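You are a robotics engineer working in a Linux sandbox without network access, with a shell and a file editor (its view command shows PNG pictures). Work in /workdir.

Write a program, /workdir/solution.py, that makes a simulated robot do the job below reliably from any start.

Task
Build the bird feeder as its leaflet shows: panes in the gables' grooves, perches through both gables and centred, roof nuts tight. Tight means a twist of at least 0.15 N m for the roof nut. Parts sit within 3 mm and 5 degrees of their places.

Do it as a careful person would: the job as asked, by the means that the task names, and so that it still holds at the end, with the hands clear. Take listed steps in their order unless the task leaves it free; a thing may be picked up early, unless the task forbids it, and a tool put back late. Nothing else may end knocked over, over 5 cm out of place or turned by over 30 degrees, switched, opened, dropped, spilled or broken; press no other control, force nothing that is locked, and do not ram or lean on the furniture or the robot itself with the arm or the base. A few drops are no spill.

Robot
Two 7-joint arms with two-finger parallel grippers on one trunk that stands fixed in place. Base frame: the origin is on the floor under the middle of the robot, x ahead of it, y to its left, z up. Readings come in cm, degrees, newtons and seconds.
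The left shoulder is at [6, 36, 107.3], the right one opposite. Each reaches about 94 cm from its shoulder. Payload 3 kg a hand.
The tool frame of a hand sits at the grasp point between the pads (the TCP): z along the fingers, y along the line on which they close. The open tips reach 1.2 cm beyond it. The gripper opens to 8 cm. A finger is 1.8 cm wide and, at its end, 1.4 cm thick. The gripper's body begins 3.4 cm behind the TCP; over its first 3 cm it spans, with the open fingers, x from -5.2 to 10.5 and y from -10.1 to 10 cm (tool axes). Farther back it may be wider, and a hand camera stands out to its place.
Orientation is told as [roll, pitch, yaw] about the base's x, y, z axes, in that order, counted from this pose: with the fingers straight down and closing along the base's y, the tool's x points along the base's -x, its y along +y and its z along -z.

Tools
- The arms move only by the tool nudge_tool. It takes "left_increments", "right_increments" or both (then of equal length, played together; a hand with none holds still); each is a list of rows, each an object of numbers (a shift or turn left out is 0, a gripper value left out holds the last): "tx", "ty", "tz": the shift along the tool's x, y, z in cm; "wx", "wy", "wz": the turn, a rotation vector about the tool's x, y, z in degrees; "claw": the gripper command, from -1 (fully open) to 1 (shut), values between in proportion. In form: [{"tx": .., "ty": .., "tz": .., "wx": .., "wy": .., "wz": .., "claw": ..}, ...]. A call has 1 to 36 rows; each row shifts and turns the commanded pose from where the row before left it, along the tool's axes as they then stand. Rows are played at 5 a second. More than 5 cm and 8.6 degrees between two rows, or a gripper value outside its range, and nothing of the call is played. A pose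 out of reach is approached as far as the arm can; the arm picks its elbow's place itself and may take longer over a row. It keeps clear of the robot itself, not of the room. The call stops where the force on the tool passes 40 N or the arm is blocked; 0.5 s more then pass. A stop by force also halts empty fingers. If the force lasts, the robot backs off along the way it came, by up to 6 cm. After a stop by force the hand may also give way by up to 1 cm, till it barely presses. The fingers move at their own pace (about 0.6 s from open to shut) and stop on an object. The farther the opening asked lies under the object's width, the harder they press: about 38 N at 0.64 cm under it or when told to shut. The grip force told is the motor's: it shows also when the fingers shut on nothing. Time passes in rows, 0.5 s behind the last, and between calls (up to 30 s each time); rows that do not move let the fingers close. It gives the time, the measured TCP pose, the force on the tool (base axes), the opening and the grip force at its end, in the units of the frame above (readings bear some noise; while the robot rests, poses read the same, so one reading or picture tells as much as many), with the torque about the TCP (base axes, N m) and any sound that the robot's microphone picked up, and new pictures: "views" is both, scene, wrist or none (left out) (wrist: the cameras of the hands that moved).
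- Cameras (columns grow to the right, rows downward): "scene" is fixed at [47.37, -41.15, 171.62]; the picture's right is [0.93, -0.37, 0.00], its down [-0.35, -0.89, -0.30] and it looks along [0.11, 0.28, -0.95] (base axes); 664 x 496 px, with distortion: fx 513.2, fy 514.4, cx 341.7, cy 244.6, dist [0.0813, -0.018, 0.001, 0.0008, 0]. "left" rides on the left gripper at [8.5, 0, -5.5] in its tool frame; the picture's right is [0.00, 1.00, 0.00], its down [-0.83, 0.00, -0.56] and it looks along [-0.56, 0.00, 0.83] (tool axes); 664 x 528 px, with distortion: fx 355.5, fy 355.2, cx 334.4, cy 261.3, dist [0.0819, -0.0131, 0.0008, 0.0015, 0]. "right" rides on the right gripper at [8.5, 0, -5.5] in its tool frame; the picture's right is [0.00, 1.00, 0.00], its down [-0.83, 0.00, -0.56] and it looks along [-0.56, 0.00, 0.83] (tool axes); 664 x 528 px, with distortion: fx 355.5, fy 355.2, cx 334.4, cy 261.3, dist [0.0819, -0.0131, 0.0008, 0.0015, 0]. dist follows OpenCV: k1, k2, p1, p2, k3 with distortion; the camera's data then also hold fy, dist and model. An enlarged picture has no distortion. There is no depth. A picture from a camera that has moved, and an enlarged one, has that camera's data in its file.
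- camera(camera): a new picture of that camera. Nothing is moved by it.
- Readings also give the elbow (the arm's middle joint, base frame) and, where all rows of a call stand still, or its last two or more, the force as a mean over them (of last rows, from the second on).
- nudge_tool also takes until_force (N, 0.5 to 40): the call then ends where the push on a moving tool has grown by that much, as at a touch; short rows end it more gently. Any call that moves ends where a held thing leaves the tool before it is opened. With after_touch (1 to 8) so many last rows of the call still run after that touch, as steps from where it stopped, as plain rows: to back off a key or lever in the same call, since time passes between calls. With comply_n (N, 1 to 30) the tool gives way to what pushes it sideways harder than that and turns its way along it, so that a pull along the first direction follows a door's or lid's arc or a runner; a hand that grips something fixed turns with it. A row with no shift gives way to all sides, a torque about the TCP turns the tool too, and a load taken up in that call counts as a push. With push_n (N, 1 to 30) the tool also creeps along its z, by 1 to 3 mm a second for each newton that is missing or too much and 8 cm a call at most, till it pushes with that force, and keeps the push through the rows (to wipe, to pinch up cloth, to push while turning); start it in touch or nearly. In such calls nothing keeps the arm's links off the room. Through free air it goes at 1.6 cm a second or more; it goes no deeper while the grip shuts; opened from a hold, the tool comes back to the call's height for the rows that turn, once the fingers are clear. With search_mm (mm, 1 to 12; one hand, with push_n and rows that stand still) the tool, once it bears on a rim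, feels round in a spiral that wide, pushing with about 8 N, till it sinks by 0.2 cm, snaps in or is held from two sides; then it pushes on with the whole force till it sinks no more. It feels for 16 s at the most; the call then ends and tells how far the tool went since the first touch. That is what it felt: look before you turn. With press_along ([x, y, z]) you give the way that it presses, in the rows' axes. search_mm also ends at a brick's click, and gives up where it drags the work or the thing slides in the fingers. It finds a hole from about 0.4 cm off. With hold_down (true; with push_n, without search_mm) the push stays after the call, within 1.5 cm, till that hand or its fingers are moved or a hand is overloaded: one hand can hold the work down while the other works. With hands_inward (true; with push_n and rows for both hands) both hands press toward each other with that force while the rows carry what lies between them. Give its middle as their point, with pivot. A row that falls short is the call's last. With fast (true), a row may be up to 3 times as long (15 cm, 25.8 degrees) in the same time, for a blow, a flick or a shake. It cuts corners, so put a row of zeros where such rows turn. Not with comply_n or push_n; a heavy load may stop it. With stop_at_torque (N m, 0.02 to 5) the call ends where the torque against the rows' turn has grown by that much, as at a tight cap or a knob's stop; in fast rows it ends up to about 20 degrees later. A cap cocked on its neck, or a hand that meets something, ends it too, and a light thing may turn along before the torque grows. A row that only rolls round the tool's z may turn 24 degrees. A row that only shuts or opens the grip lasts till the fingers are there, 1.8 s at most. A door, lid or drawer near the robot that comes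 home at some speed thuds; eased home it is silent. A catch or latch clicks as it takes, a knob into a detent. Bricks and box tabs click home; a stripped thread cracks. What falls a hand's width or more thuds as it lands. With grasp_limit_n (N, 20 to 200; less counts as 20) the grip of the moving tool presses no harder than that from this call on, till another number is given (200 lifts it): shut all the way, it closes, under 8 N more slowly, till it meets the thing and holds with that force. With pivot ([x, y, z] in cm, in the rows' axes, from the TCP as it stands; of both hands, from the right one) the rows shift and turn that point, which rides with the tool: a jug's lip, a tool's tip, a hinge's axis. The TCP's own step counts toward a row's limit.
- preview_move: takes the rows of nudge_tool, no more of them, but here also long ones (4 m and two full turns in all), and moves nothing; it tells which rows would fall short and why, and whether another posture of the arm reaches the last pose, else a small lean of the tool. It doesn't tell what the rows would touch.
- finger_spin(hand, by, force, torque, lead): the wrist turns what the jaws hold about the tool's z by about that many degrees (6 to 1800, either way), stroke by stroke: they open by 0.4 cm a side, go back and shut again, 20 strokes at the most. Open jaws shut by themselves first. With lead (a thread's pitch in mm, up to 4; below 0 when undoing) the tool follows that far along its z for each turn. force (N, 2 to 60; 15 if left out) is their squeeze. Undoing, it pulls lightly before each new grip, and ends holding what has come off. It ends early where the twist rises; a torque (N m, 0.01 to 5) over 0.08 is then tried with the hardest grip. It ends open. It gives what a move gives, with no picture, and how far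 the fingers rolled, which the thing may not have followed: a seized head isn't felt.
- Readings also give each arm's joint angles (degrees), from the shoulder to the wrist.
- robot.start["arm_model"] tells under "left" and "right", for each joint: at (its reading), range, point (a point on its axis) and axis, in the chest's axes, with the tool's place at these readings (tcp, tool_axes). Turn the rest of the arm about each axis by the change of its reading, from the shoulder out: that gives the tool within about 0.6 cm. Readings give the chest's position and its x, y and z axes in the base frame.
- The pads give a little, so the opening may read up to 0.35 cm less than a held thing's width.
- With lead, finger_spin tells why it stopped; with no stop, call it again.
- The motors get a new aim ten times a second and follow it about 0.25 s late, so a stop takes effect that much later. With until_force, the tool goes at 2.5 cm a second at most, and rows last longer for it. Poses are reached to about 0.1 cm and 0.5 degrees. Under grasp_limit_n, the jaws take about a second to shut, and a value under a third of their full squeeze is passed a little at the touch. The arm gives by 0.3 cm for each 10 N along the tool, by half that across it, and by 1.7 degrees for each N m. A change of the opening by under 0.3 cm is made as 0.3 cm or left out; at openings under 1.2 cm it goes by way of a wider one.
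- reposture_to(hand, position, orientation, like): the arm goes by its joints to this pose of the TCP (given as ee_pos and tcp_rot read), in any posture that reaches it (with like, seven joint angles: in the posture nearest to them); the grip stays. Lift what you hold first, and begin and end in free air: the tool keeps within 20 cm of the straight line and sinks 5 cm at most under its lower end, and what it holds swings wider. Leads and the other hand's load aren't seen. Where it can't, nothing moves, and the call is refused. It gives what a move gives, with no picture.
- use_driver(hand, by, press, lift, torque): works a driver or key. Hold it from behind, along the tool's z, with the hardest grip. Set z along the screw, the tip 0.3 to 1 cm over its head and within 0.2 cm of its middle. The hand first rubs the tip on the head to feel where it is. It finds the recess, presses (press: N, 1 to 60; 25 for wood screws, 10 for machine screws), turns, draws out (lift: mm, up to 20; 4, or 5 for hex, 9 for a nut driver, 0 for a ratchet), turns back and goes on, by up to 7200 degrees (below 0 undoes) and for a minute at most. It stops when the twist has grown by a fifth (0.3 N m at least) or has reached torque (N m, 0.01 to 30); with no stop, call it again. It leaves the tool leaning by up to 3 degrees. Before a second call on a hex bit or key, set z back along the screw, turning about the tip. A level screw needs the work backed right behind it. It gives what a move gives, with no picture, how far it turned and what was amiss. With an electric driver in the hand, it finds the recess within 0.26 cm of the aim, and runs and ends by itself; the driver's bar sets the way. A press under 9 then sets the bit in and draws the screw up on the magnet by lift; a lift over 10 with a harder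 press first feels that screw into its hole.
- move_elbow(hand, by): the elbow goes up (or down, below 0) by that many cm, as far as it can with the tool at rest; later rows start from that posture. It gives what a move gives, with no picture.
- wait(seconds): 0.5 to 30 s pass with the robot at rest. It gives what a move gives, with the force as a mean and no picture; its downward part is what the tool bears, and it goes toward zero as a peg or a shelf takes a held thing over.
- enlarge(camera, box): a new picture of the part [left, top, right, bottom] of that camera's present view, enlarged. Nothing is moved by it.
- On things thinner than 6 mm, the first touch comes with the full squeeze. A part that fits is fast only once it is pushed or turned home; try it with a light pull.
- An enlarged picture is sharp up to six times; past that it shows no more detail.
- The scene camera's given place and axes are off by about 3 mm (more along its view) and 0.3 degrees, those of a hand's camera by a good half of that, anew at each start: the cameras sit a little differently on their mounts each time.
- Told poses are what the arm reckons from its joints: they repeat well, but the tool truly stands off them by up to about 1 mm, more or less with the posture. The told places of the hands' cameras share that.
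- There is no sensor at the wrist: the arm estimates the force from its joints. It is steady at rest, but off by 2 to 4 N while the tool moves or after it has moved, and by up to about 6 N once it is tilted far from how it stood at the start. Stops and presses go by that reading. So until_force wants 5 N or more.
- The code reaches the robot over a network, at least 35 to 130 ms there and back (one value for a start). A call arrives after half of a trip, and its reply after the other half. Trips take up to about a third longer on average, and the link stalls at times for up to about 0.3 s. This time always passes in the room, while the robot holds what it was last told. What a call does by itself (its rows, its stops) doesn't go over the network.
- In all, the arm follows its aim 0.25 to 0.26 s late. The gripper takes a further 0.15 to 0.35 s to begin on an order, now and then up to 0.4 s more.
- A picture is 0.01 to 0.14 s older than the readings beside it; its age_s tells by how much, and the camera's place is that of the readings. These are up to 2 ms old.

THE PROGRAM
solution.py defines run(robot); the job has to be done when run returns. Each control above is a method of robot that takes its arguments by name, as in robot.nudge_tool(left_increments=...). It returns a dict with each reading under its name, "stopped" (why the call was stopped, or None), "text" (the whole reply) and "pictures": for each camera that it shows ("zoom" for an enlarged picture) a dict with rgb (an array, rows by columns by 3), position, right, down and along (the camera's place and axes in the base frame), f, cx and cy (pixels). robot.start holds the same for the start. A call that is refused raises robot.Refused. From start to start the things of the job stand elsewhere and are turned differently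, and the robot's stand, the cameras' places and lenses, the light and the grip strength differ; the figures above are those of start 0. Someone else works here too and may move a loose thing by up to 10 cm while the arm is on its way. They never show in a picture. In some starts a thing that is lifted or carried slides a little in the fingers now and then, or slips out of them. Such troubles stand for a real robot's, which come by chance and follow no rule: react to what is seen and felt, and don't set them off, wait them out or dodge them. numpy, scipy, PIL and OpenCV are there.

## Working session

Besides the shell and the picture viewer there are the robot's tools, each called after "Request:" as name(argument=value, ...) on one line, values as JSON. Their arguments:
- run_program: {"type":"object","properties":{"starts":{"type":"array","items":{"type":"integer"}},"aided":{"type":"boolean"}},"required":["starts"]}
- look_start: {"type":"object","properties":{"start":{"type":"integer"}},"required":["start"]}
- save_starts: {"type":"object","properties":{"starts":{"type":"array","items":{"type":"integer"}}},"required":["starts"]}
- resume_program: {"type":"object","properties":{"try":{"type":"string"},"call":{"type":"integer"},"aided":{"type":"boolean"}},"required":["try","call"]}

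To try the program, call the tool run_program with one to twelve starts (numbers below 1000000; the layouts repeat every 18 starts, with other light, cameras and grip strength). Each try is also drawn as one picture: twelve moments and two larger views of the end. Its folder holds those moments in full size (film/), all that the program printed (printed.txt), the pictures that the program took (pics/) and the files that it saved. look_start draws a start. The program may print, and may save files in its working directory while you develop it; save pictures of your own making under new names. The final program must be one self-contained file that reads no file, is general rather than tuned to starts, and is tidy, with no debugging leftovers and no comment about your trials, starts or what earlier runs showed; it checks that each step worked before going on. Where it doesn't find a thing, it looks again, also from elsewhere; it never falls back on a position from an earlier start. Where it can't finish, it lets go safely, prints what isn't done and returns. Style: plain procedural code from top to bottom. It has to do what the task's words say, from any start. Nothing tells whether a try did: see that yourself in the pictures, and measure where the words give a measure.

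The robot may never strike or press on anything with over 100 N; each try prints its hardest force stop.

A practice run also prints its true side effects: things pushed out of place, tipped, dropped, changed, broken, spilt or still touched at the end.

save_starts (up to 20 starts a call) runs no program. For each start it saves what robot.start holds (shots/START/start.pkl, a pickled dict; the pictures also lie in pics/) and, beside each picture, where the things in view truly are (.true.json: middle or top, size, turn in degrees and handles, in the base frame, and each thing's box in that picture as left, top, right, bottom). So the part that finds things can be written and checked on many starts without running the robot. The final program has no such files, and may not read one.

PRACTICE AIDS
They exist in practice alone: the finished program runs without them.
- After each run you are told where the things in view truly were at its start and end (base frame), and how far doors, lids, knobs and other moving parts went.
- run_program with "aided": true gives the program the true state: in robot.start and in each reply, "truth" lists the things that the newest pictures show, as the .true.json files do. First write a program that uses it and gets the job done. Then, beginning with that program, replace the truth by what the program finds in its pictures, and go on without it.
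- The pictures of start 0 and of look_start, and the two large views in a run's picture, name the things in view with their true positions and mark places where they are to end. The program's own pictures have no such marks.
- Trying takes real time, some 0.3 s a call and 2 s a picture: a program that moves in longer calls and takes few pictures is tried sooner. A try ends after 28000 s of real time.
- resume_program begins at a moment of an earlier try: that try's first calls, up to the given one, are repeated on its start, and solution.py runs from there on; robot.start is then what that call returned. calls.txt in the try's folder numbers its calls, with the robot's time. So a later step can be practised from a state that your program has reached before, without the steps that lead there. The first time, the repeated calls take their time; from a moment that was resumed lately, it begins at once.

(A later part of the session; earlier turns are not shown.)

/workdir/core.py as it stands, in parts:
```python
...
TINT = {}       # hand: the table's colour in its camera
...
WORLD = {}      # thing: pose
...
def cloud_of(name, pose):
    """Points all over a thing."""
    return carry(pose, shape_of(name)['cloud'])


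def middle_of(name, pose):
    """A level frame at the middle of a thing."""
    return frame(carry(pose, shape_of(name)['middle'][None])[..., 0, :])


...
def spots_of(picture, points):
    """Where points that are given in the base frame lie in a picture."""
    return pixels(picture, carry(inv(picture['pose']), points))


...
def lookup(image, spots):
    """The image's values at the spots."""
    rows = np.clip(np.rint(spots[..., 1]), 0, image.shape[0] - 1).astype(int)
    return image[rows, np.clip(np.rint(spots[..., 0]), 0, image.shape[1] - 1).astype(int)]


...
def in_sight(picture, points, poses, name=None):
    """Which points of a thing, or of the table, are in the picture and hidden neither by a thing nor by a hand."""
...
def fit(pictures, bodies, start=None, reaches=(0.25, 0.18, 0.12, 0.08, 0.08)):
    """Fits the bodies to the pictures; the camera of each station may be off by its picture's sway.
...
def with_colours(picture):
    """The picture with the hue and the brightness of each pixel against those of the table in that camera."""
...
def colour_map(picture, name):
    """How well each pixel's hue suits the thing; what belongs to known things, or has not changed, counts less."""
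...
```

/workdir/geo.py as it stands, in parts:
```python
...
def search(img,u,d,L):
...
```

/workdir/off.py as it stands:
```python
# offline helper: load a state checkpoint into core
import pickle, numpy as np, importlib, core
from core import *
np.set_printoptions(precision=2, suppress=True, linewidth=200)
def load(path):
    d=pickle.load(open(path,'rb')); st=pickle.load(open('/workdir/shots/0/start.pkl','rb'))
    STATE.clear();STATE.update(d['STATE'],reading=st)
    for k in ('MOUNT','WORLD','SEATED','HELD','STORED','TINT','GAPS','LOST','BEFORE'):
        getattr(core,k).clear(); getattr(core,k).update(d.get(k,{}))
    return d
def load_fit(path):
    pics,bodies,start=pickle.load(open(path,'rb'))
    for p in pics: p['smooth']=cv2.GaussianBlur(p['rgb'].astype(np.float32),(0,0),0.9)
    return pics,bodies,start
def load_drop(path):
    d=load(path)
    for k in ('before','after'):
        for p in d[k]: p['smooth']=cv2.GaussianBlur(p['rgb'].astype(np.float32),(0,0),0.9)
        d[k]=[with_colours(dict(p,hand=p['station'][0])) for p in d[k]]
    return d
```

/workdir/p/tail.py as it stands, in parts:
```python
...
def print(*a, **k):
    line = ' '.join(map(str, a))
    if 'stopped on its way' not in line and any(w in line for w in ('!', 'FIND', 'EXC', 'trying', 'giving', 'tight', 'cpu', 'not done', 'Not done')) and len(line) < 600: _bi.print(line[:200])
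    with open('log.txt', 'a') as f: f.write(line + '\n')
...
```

```bash
cd /workdir && cat > t37.py <<'E'
from off import *
import glob,sys,re
def colours(path):
    name,pics,guesses,W,T=pickle.load(open(path,'rb'))
    WORLD.clear();WORLD.update(W);TINT.clear();TINT.update(T)
    for p in pics: p['smooth']=cv2.GaussianBlur(p['rgb'].astype(np.float32),(0,0),0.9)
    pics=[with_colours(p) for p in pics]
    pose=guesses[0]
    poses,found,sways=fit(pics,[([name],middle_of(name,pose),(0.2,0.2,0.2,2,2,2))],{**WORLD,name:pose})
    cloud=cloud_of(name,poses[name]);out=[];hs=[]
    for p in pics:
        v=dict(p,pose=p['pose']@sways[p['station']]);s=spots_of(v,cloud[in_sight(v,cloud,poses,name)])
        out.append(lookup(colour_map(p,name),s));hs.append(lookup(p['hue'],s))
    hs=np.vstack(hs)
    return name,round(found[name],2),round(np.concatenate(out).mean(),2),np.percentile(hs,[25,50,75],axis=0).T.ravel()
for f in sorted(glob.glob('runs/05[2-4]*/log.txt')):
    L=open(f).read().split('\n')
    for i,l in enumerate(L):
        if 'FIND' in l and 'best' in L[i-1] and ('start124' not in f):
            b=re.search(r'best\d+',L[i-1])[0]
            print(f[5:17],b,'None' in l.split('->')[1],*colours(f[:-7]+b+'.pkl'))
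E
python t37.py
```

```text
052_start113 best016 False fence 1 0.97 0.49 [-0.24 -0.08  0.02 -0.16 -0.05 -0.03]
052_start113 best085 False nut 1 0.93 0.27 [ 0.11  0.19  0.24 -0.82 -0.48 -0.2 ]
053_start160 best028 False gable 2 0.94 0.67 [ 0.33  0.37  0.4  -0.63 -0.55 -0.49]
054_start127 best004 False bar 0.96 0.62 [ 0.03  0.1   0.12 -0.19 -0.15 -0.04]
054_start127 best018 True nut 2 0.93 0.18 [ 0.08  0.14  0.2  -0.76 -0.47 -0.2 ]
054_start127 best019 True nut 2 0.92 0.05 [ 0.08  0.1   0.12 -0.66 -0.47 -0.36]
054_start127 best022 True nut 2 0.94 0.2 [ 0.07  0.15  0.22 -0.75 -0.47 -0.17]
054_start127 best029 True nut 2 0.95 0.18 [ 0.08  0.13  0.21 -0.77 -0.47 -0.2 ]
054_start127 best032 True nut 2 0.57 0.0 [ 0.17  0.18  0.19 -0.34 -0.32 -0.3 ]
054_start127 best035 False nut 2 0.93 0.2 [ 0.08  0.14  0.23 -0.73 -0.4  -0.16]
054_start127 best110 False bar 0.99 0.68 [ 0.07  0.11  0.13 -0.19 -0.15 -0.08]
054_start127 best114 False bar 0.97 0.65 [ 0.05  0.11  0.13 -0.19 -0.15 -0.06]
054_start127 best141 False nut 2 0.93 0.21 [ 0.07  0.14  0.2  -0.86 -0.4  -0.15]
054_start128 best016 False nut 2 0.9 0.28 [ 0.11  0.2   0.29 -0.82 -0.46 -0.17]
054_start131 best079 False nut 1 0.91 0.23 [ 0.11  0.17  0.23 -0.74 -0.41 -0.18]
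054_start132 best043 False pane 2 0.73 0.43 [ 0.02  0.03  0.05 -0.25 -0.24 -0.22]
054_start132 best091 False nut 1 0.91 0.22 [ 0.09  0.17  0.22 -0.73 -0.47 -0.14]
054_start134 best016 False nut 1 0.53 0.33 [ 0.04  0.22  0.34 -1.   -0.67 -0.05]
054_start134 best020 False fence 1 0.87 0.86 [-0.24 -0.22 -0.2  -0.04 -0.04 -0.03]
054_start134 best024 False fence 1 0.86 0.72 [-0.22 -0.2  -0.11 -0.03 -0.02 -0.01]
054_start134 best057 False nut 1 0.91 0.27 [ 0.12  0.17  0.25 -0.8  -0.41 -0.19]
054_start135 best010 False ramp 1.0 0.66 [ 0.32  0.36  0.38 -0.64 -0.57 -0.46]
```

View /workdir/runs/054_start127/best018.jpg

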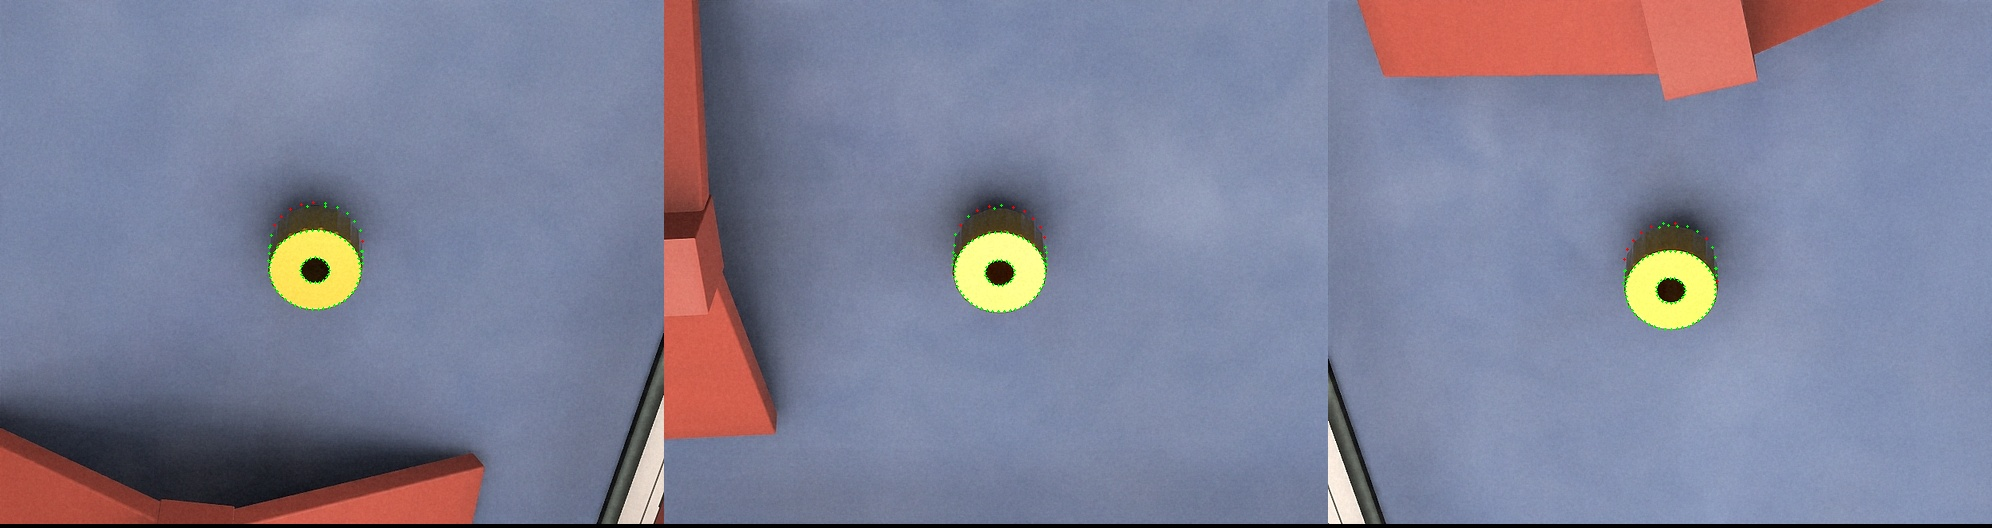

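```bash
cd /workdir && wc -l p/*.py && cat p/20_vision.py
```

```text
   329 p/10_geometry.py
   388 p/20_vision.py
   256 p/30_motion.py
  1190 p/40_job.py
   149 p/tail.py
  2312 total

# ---------------------------------------------------------------- fitting shapes to pictures
# A body is a rigid group whose pose is sought: (names, pivot, spread). The spread tells how far it may be
# off, as shifts along and turns about the pivot's axes.

def pixels(picture, local):
    """Where points that are given in the camera's frame lie in its picture."""
    return local[..., :2] / np.maximum(local[..., 2:], 0.5) * picture['f'] + (picture['cx'], picture['cy'])


def spots_of(picture, points):
    """Where points that are given in the base frame lie in a picture."""
    return pixels(picture, carry(inv(picture['pose']), points))


def project(picture, edges, to_camera):
    """Pixel, unit normal and place in the camera's frame of each edge sample."""
    local = carry(to_camera, edges[:, :3])
    along = edges[:, 3:6] @ np.swapaxes(to_camera[..., :3, :3], -1, -2)
    across = unit(np.cross(along, local))
    local = local + across * edges[:, 6:]
    return pixels(picture, local), unit(across[..., :2]), local


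def inside(picture, spots, border=3):
    """Which spots lie within the picture."""
    height, width = picture['rgb'].shape[:2]
    return np.all((spots > border) & (spots < (width - 1 - border, height - 1 - border)), axis=-1)


def lookup(image, spots):
    """The image's values at the spots."""
    rows = np.clip(np.rint(spots[..., 1]), 0, image.shape[0] - 1).astype(int)
    return image[rows, np.clip(np.rint(spots[..., 0]), 0, image.shape[1] - 1).astype(int)]


def behind(points, eye, pose, solids, margin):
    """Which points the convex solids, grown by the margin, hide from the eye."""
    back = inv(pose)
    points, eye = carry(back, points), carry(back, eye[None])
    hidden = np.zeros(len(points), bool)
    for planes in solids:
        height = points @ planes[:, :3].T + planes[:, 3] - margin
        rise = (eye - points) @ planes[:, :3].T + 1e-9
        cross = -height / rise
        hidden |= np.where(rise < 0, cross, 0).max(axis=1).clip(0) < np.where(rise > 0, cross, 1).min(axis=1).clip(0, 1)
    return hidden


def in_sight(picture, points, poses, name=None):
    """Which points of a thing, or of the table, are in the picture and hidden neither by a thing nor by a hand."""
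    eye = picture['pose'][:3, 3]
    local = carry(inv(picture['pose']), points)
    seen = inside(picture, pixels(picture, local)) & (local[:, 2] > 2)
    blinds = [(pose, shape_of(other)['faces'], -0.02 if other == name else 0.02) for other, pose in poses.items()
              if name is None or kind_of(other) != 'pane']
    for blind in blinds + picture['blinds']:
        seen[seen] = ~behind(points[seen], eye, *blind)
    return seen


def visible_edges(picture, name, poses):
    """Those edge samples of a thing that the picture should show."""
    edges = shape_of(name)['edges']
    local = project(picture, edges, inv(picture['pose']) @ poses[name])[2]
    steep = np.abs(np.sum(unit(local) * (edges[:, 3:6] @ (inv(picture['pose']) @ poses[name])[:3, :3].T), axis=1))
    return edges[in_sight(picture, carry(picture['pose'], local), poses, name) & (steep < 0.97)]


def moved_edges(edges, pose):
    return np.hstack([carry(pose, edges[:, :3]), edges[:, 3:6] @ pose[:3, :3].T, edges[:, 6:]])


def edge_field(picture, blur):
    """The direction of the picture's edges as a doubled angle, weak and strong ones alike."""
    gx, gy = (cv2.Sobel(picture['smooth'], cv2.CV_32F, *order, scale=1 / 8) for order in ((1, 0), (0, 1)))
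    field = np.dstack([(gx * gx - gy * gy).sum(axis=2), (2 * gx * gy).sum(axis=2)])
    return cv2.GaussianBlur(field / (norm(field)[..., None] + 25), (0, 0), max(blur, 0.7))


def agreement(picture, edges, poses, blur):
    """How well the edges lie on the picture's for each of many poses; blur is in cm."""
    edges = edges[::len(edges) // 220 + 1]
    spots, normal, local = project(picture, edges, inv(picture['pose']) @ poses)
    field = lookup(edge_field(picture, blur * picture['f'] / max(np.median(local[0, :, 2]), 5)), spots)
    nx, ny = normal[..., 0], normal[..., 1]
    alike = field[..., 0] * (nx * nx - ny * ny) + field[..., 1] * 2 * nx * ny
    return np.mean(alike * inside(picture, spots), axis=-1)


def rough_offset(pictures, body, poses):
    """The body's most likely offset, from random trials in a shrinking range."""
    names, pivot, spread = body
    views = [(p, np.vstack([moved_edges(visible_edges(p, n, poses), inv(pivot) @ poses[n]) for n in names]))
             for p in pictures]
    views = [(p, edges) for p, edges in views if len(edges) > 10]
    best = np.zeros((1, 6))
    for width, count in ((1, 900), (0.4, 450), (0.15, 300)) if views else ():
        trials = best[RANDOM.integers(len(best), size=count)] + RANDOM.normal(size=(count, 6)) * spread * width
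        trials[:len(best)] = best
        moves = pivot @ frame(trials[:, :3], trials[:, 3:])
        score = sum(agreement(p, edges, moves, 0.03 + 0.2 * width * max(spread[:3])) * len(edges) ** 0.5
                    for p, edges in views)
        best = trials[np.argsort(-score * (1 - 0.005 * np.sum((trials / spread) ** 2, axis=1)))[:5]]
    return best[0]


def aligned(picture, names, spread=0.25):
    """The picture with its camera shifted so that it shows the things where they are known to be."""
    body = names, frame(WORLD[names[0]][:3, 3]), np.repeat((spread, 0.01), 3)
    return dict(picture, pose=shifted(picture['pose'], -rough_offset([picture], body, WORLD)[:3]))


def nearest_edges(picture, spots, normal, reach):
    """For each spot the offset along its normal to the best edge within reach (pixels), and its strength."""
    steps = np.arange(-reach - 2, reach + 2.01, 0.5)
    profile = 0
    for aside in (-2, 0, 2):
        at = (spots + aside * normal[:, ::-1] * (1, -1))[:, None] + normal[:, None] * steps[:, None]
        profile = profile + cv2.remap(picture['smooth'], at.astype(np.float32), None, cv2.INTER_CUBIC,
                                      borderMode=cv2.BORDER_REPLICATE) / 3
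    slope = norm(profile[:, 2:] - profile[:, :-2])
    before, here, after, steps = slope[:, :-2], slope[:, 1:-1], slope[:, 2:], steps[2:-2]
    merit = np.where((here >= before) & (here > after), np.sqrt(here) * np.exp(-1.5 * (steps / reach) ** 2), 0)
    pick = np.arange(len(spots)), merit.argmax(axis=1)
    bend = np.minimum(before[pick] - 2 * here[pick] + after[pick], -1e-6)
    offset = steps[pick[1]] + np.clip(0.25 * (before[pick] - after[pick]) / bend, -0.5, 0.5)
    return offset, np.where(merit[pick] > 0, here[pick], 0)


def match_edges(picture, name, poses, reach):
    """A thing's visible edge samples with the picture's edge that each belongs to and its weight."""
    edges = visible_edges(picture, name, poses)
    if len(edges) < 3:
        return None
    spots, normal, local = project(picture, edges, inv(picture['pose']) @ poses[name])
    scale = picture['f'] / np.median(local[:, 2])
    offset, strength = nearest_edges(picture, spots, normal, max(reach * scale, 2))
    return {'edges': edges, 'spots': spots + normal * offset[:, None], 'normal': normal,
            'weight': np.clip((strength - 2) / 6, 0, 1),
            'hit': (np.abs(offset) < max(0.04 * scale, 0.9)) & (strength > 3.5)}


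def fit(pictures, bodies, start=None, reaches=(0.25, 0.18, 0.12, 0.08, 0.08)):
    """Fits the bodies to the pictures; the camera of each station may be off by its picture's sway.

    Gives the poses of all things, the share of each thing's edges that was found, and the cameras' offsets.
    """
    start = dict(WORLD if start is None else start)
    bodies = [(names, pivot, np.array(spread, float)) for names, pivot, spread in bodies]
    sways = {p['station']: p['sway'] for p in pictures}
    slots = {station: len(bodies) + i for i, station in enumerate(sways)}
    spread = np.concatenate([body[2] for body in bodies]
                            + [np.repeat(sway, 3) * (1, 1, 2, 1, 1, 1) for sway in sways.values()])
    offsets = np.zeros((len(spread) // 6, 6))
    offsets[:len(bodies)] = [rough_offset(pictures, body, start) for body in bodies]

    def placed():
        moves, poses = frame(offsets[:, :3], offsets[:, 3:]), dict(start)
        for move, (names, pivot, _) in zip(moves, bodies):
            poses.update({name: pivot @ move @ inv(pivot) @ start[name] for name in names})
        return poses, [dict(p, pose=p['pose'] @ moves[slots[p['station']]]) for p in pictures], moves

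    for reach in reaches:
        poses, views, moves = placed()
        matches = [(v, b, name, match_edges(view, name, poses, reach))
                   for v, view in enumerate(views) for b, body in enumerate(bodies) for name in body[0]]
        matches = [match for match in matches if match[3]]
        for _ in range(3):
            poses, views, moves = placed()
            stiffness, pull = np.diag(spread ** -2), -offsets.ravel() / spread ** 2
            for v, b, name, match in matches:
                to_camera = inv(views[v]['pose'])
                spots, _, local = project(views[v], match['edges'], to_camera @ poses[name])
                miss = np.sum((match['spots'] - spots) * match['normal'], axis=1) * local[:, 2] / views[v]['f']
                way = np.column_stack([match['normal'], -np.sum(match['normal'] * local[:, :2], axis=1) / local[:, 2]])
                axes = to_camera @ bodies[b][1] @ moves[b]
                lever = np.radians(np.cross(local - axes[:3, 3], way))
                change = np.zeros((len(miss),) + offsets.shape)
                change[:, b] = np.hstack([way @ axes[:3, :3], lever @ axes[:3, :3]])
                change[:, slots[views[v]['station']]] = -np.hstack([way, np.radians(np.cross(local, way))])
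                change = change.reshape(len(miss), -1)
                weight = match['weight'] / (1 + (miss / (reach / 4)) ** 2) / 0.05 ** 2
                stiffness += change.T @ (change * weight[:, None])
                pull += change.T @ (miss * weight)
            offsets += np.linalg.solve(stiffness, pull).reshape(-1, 6)
    poses, views, moves = placed()
    found = {}
    for name in (name for body in bodies for name in body[0]):
        hits = np.concatenate([[]] + [match['hit'] for _, _, other, match in matches if other == name])
        found[name] = hits.sum() / max(len(hits), 30)
    return poses, found, {station: moves[slot] for station, slot in slots.items()}


def surest_fit(pictures, name, pivot, spreads, others):
    """Fits a part beside a body of other things, with ever wider spreads while many of its edges stay unfound."""
    best = None
    for spread in spreads:
        result = fit(pictures, [([name], pivot, spread), others])
        best = result if best is None or result[1][name] > best[1][name] + 0.03 else best
        if best[1][name] > 0.9:
            break
    return best


# ---------------------------------------------------------------- finding things on the table

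CELL = 0.5
GRID = np.stack(np.meshgrid(np.arange(38, 104, CELL), np.arange(-72, 36, CELL), [TABLE], indexing='ij'), -1)[:, :, 0]

# Hue against the table's, as the logarithms of red and of blue over green.
HUES = {'floor': (0.34, -0.53), 'ramp': (0.37, -0.6), 'gable': (0.37, -0.57), 'perch': (0.42, -0.5),
        'roof': (0.8, -0.35), 'bar': (0.14, -0.21), 'nut': (0.28, -0.85), 'fence': (-0.2, -0.07),
        'pane': (0, -0.2), 'rack': (0.15, -0.32), 'rest': (0.18, -0.32)}


def with_colours(picture):
    """The picture with the hue and the brightness of each pixel against those of the table in that camera."""
    level = np.log(picture['smooth'] + 8)
    colour = np.dstack([level[..., [0, 2]] - level[..., [1]], level.mean(axis=2)])
    if picture['hand'] not in TINT:
        spots = spots_of(picture, GRID.reshape(-1, 3))
        samples = lookup(colour, spots[inside(picture, spots)])
        blueness = samples[:, 1] - samples[:, 0]
        TINT[picture['hand']] = np.median(samples[blueness > np.percentile(blueness, 95) - 0.1], axis=0)
    colour -= TINT[picture['hand']]
    return dict(picture, hue=colour[..., :2], light=colour[..., 2])


def map_table(pictures):
    """Notes the outline of the table top."""
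    bare = np.zeros(GRID.shape[:2], np.uint8)
    for picture in pictures:
        spots = spots_of(picture, GRID)
        bare |= inside(picture, spots) & (norm(lookup(picture['hue'], spots)) < 0.1)
    count, labels, stats, _ = cv2.connectedComponentsWithStats(cv2.morphologyEx(bare, cv2.MORPH_OPEN, np.ones((3, 3))))
    if count < 2 or stats[1:, 4].max() < 1500:
        raise Trouble('the table is not seen')
    top = np.zeros_like(bare)
    cv2.fillConvexPoly(top, cv2.convexHull(cv2.findNonZero(np.uint8(labels == 1 + stats[1:, 4].argmax()))), 1)
    STATE['top'] = top > 0
    STATE['back'] = GRID[top > 0, 0].max()
    STATE['rim'] = cv2.distanceTransform(top, cv2.DIST_L2, 5) * CELL


def map_clutter(pictures):
    """Notes what stands on the table and has no part in the job, and the leaflets that lean behind it."""
    bare, covered = np.zeros((2,) + GRID.shape[:2], bool)
    for picture in pictures:
        seen = in_sight(picture, GRID.reshape(-1, 3), WORLD).reshape(bare.shape)
        plain = norm(lookup(picture['hue'], spots_of(picture, GRID))) < 0.13
        bare |= seen & plain
        covered |= seen & ~plain
    clutter = cv2.morphologyEx(np.uint8(covered & ~bare & (STATE['rim'] > 1)), cv2.MORPH_OPEN, np.ones((6, 6))) > 0
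    clutter = [GRID[::2, ::2][clutter[::2, ::2]] + (0, 0, z) for z in (0.5, 3, 5.5, 8.3)]
    back_edge = GRID[GRID[..., 0] == STATE['back']][::3]
    STATE['clutter'] = np.vstack(clutter + [back_edge + (0.5 + 0.45 * z, 0, z) for z in np.arange(0, 30, 1.5)])


def colour_map(picture, name):
    """How well each pixel's hue suits the thing; what belongs to known things, or has not changed, counts less."""
    suits = np.exp(-np.sum((np.maximum(picture['hue'], -0.9) - HUES[kind_of(name)]) ** 2, axis=-1) / 0.16 ** 2)
    if name == 'bar':       # grey like the leaflet's paper, but dark
        suits *= picture['light'] < 0.2
    taken = np.zeros(suits.shape, np.uint8)
    for other, pose in WORLD.items():
        corners = shape_of(other)['corners'][:8 if other == 'floor' else None]
        spots = spots_of(picture, carry(pose, corners))
        if norm(np.subtract(HUES[kind_of(other)], HUES[kind_of(name)])) < 0.3:
            cv2.fillConvexPoly(taken, cv2.convexHull(np.rint(spots).astype(np.int32)), 1)
    changed = picture.get('changed', 0)
    suits = np.maximum(suits * np.where(taken, 0.25, 1), changed * (0.3 + 0.7 * suits))
    for corners in picture['fingers']:
        cv2.fillConvexPoly(suits, cv2.convexHull(np.rint(pixels(picture, corners)).astype(np.int32)), 0)
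    return np.pad(suits[1:-1, 1:-1], 1).astype(np.float32)


def likely_poses(group, pictures):
    """The best few poses for a group, each with the share of it that has the right hue there.

    The group maps names to poses in a frame that lies on the table top.
    """
    above = {'pose': raised(DOWN, 200), 'f': 1, 'cx': 9, 'cy': 9, 'rgb': np.zeros((19, 19)), 'blinds': []}
    edges = np.vstack([moved_edges(visible_edges(above, name, group), pose) for name, pose in group.items()])
    marks = {}
    for name, pose in group.items():
        cloud = cloud_of(name, pose)
        cloud = cloud[in_sight(above, cloud, group, name) & (cloud[:, 2] < (8 if len(group) == 1 else 16))]
        if len(cloud) > 5:
            middle = pose[:3, 3] if kind_of(name) == 'perch' else cloud.mean(axis=0)
            marks[name] = (0.85 * cloud + 0.15 * middle)[RANDOM.permutation(len(cloud))[:max(36 // len(group), 6)]]
    every = np.vstack(list(marks.values()))
    stride = 1 if np.ptp(every[:, :2], axis=0).min() < 6 else 2
    cells = GRID[::stride, ::stride][STATE['rim'][::stride, ::stride] > 0.9]
    turns = yawed(np.arange(0, 360, np.clip(25 * stride / np.abs(every[:, :2]).max(), 4, 30)))
    found = []
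    for picture in pictures:
        suits = {name: colour_map(picture, name) for name in marks}
        wide = cv2.dilate(np.max(list(suits.values()), axis=0), np.ones((int(picture['f'] / 25) | 1,) * 2))
        near = cells[lookup(wide, spots_of(picture, cells + (0, 0, every[:, 2].mean()))) > 0.3]
        if not len(near):
            continue
        centres, colour = carry(inv(picture['pose']), near)[:, None], np.zeros((len(turns), len(near)))
        for (i, turn), (name, some) in itertools.product(enumerate(turns), marks.items()):
            spots = pixels(picture, centres + carry(turn, some) @ picture['pose'][:3, :3])
            colour[i] += lookup(suits[name], spots).sum(axis=1) / len(every)
        best = np.unravel_index(np.argsort(-colour, axis=None)[:4000], colour.shape)
        poses = frame(near[best[1]]) @ turns[best[0]]
        found += zip(agreement(picture, edges, poses, 0.2 * stride) * (0.2 + colour[best]), colour[best], poses)
    found.sort(key=lambda entry: -entry[0])
    chosen = []
    for score, colour, pose in found[:2000]:
        if len(chosen) < 4 and score > 0.5 * found[0][0] and all(apart(pose, other)[0] > 1.2 for _, other in chosen):
            chosen.append((colour, pose))
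    return chosen


def changes(picture, before):
    """How much each pixel differs from an earlier picture that was taken from the same place."""
    square = np.array([(x, y, TABLE) for x in (55, 85) for y in (-40, 10)])
    warp = cv2.getPerspectiveTransform(*(np.float32(spots_of(p, square)) for p in (before, picture)))
    old, new = (np.dstack([p['hue'], 0.4 * p['light']]).astype(np.float32) for p in (before, picture))
    old = cv2.warpPerspective(old, warp, old.shape[1::-1], borderMode=cv2.BORDER_REPLICATE)
    difference = cv2.morphologyEx(norm(new - old), cv2.MORPH_OPEN, np.ones((4, 4)))
    return np.clip(difference / 0.1 - 0.5, 0, 1)


def changed_places(name, pictures):
    """Points over the table where something like the part has newly appeared."""
    points = np.vstack([GRID[::2, ::2][STATE['top'][::2, ::2]] + (0, 0, z) for z in (0.5, 2, 4, 7)])
    blur, votes = 1 + 1.5 * np.median(np.ptp(shape_of(name)['corners'], axis=0)), np.zeros(len(points))
    for picture in pictures:
        spots = spots_of(picture, points)
        votes += lookup(cv2.GaussianBlur(colour_map(picture, name) * picture.get('changed', 0), (0, 0), blur), spots)
    return points[votes > max(0.5 * votes.max(), 0.15)]


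def any_way_up(name, places, count=6000):
    """Random poses of a part with its middle at one of the places."""
    turns = Rotation.random(count, RANDOM).as_rotvec(degrees=True)
    return frame(places[RANDOM.integers(len(places), size=count)], turns) @ frame(-shape_of(name)['middle'])


def improved(name, pictures, poses):
    """The best few poses of a part that come of improving the better of many guesses in ever smaller steps."""
    shape = shape_of(name)
    centre, size = frame(shape['middle']), np.ptp(shape['corners'], axis=0).max()
    marks = 0.85 * shape['cloud'][RANDOM.integers(len(shape['cloud']), size=40)] + 0.15 * shape['middle']
    edges, maps = shape['edges'][::len(shape['edges']) // 90 + 1], [colour_map(picture, name) for picture in pictures]

    def merit(poses, blur):
        poses[:, 2, 3] -= np.minimum(lowest(name, poses), 0)
        total = 0
        for picture, suits in zip(pictures, maps):
            local = carry(inv(picture['pose']) @ poses, marks)
            spots = pixels(picture, local)
            depth = local[..., 2:].mean(axis=1, keepdims=True)
            spread = (spots - spots.mean(axis=1, keepdims=True)) * depth / picture['f']
            area = np.abs(np.linalg.det(np.swapaxes(spread, 1, 2) @ spread)) ** 0.2
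            total += area * (0.15 + lookup(suits, spots).mean(axis=1)) * (0.05 + agreement(picture, edges, poses, blur))
        return total

    score = merit(poses, 0.05 * size)
    for keep, width in ((100, 1), (70, 0.7), (50, 0.5), (35, 0.35), (25, 0.25), (16, 0.15), (12, 0.1), (8, 0.05)):
        steps = RANDOM.normal(size=(keep, 3000 // keep, 6)) * width * RANDOM.uniform(0.3, 1, (keep, 3000 // keep, 1))
        steps[:, 0] = 0
        steps = frame(steps.reshape(-1, 6)[:, :3] * (0.3 + size / 10), steps.reshape(-1, 6)[:, 3:] * 22)
        trials = np.repeat(poses[np.argsort(-score)[:keep]], 3000 // keep, axis=0) @ centre @ steps @ inv(centre)
        scores = merit(trials, 0.04 + 0.04 * size * width).reshape(keep, -1)
        poses, score = trials.reshape(keep, -1, 4, 4)[np.arange(keep), scores.argmax(axis=1)], scores.max(axis=1)
    return list(poses[np.argsort(-score)[:3]])


def ranked_fits(name, pictures, guesses):
    """Fits a part from each guess; gives the poses with the shares of its edges found, the most fitting first."""
    maps, results = [colour_map(picture, name) for picture in pictures], []
    for guess in guesses:
        body = [name], middle_of(name, guess), (0.2, 0.2, 0.2, 2, 2, 2)
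        poses, found, sways = fit(pictures, [body], {**WORLD, name: guess})
        cloud, hits, colours = cloud_of(name, poses[name]), [[]], [[0]]
        for picture, suits in zip(pictures, maps):
            view = dict(picture, pose=picture['pose'] @ sways[picture['station']])
            match = match_edges(view, name, poses, 0.08)
            hits.append(match['hit'] * (1 + match['weight']) - 1 if match else [])
            colours.append(lookup(suits, spots_of(view, cloud[in_sight(view, cloud, poses, name)])))
        colour = np.concatenate(colours).mean()
        results.append((np.concatenate(hits).sum() * (0.3 + colour), found[name] * (colour > 0.2), poses[name]))
    return [(pose, share) for _, share, pose in sorted(results, key=lambda result: -result[0])]
```

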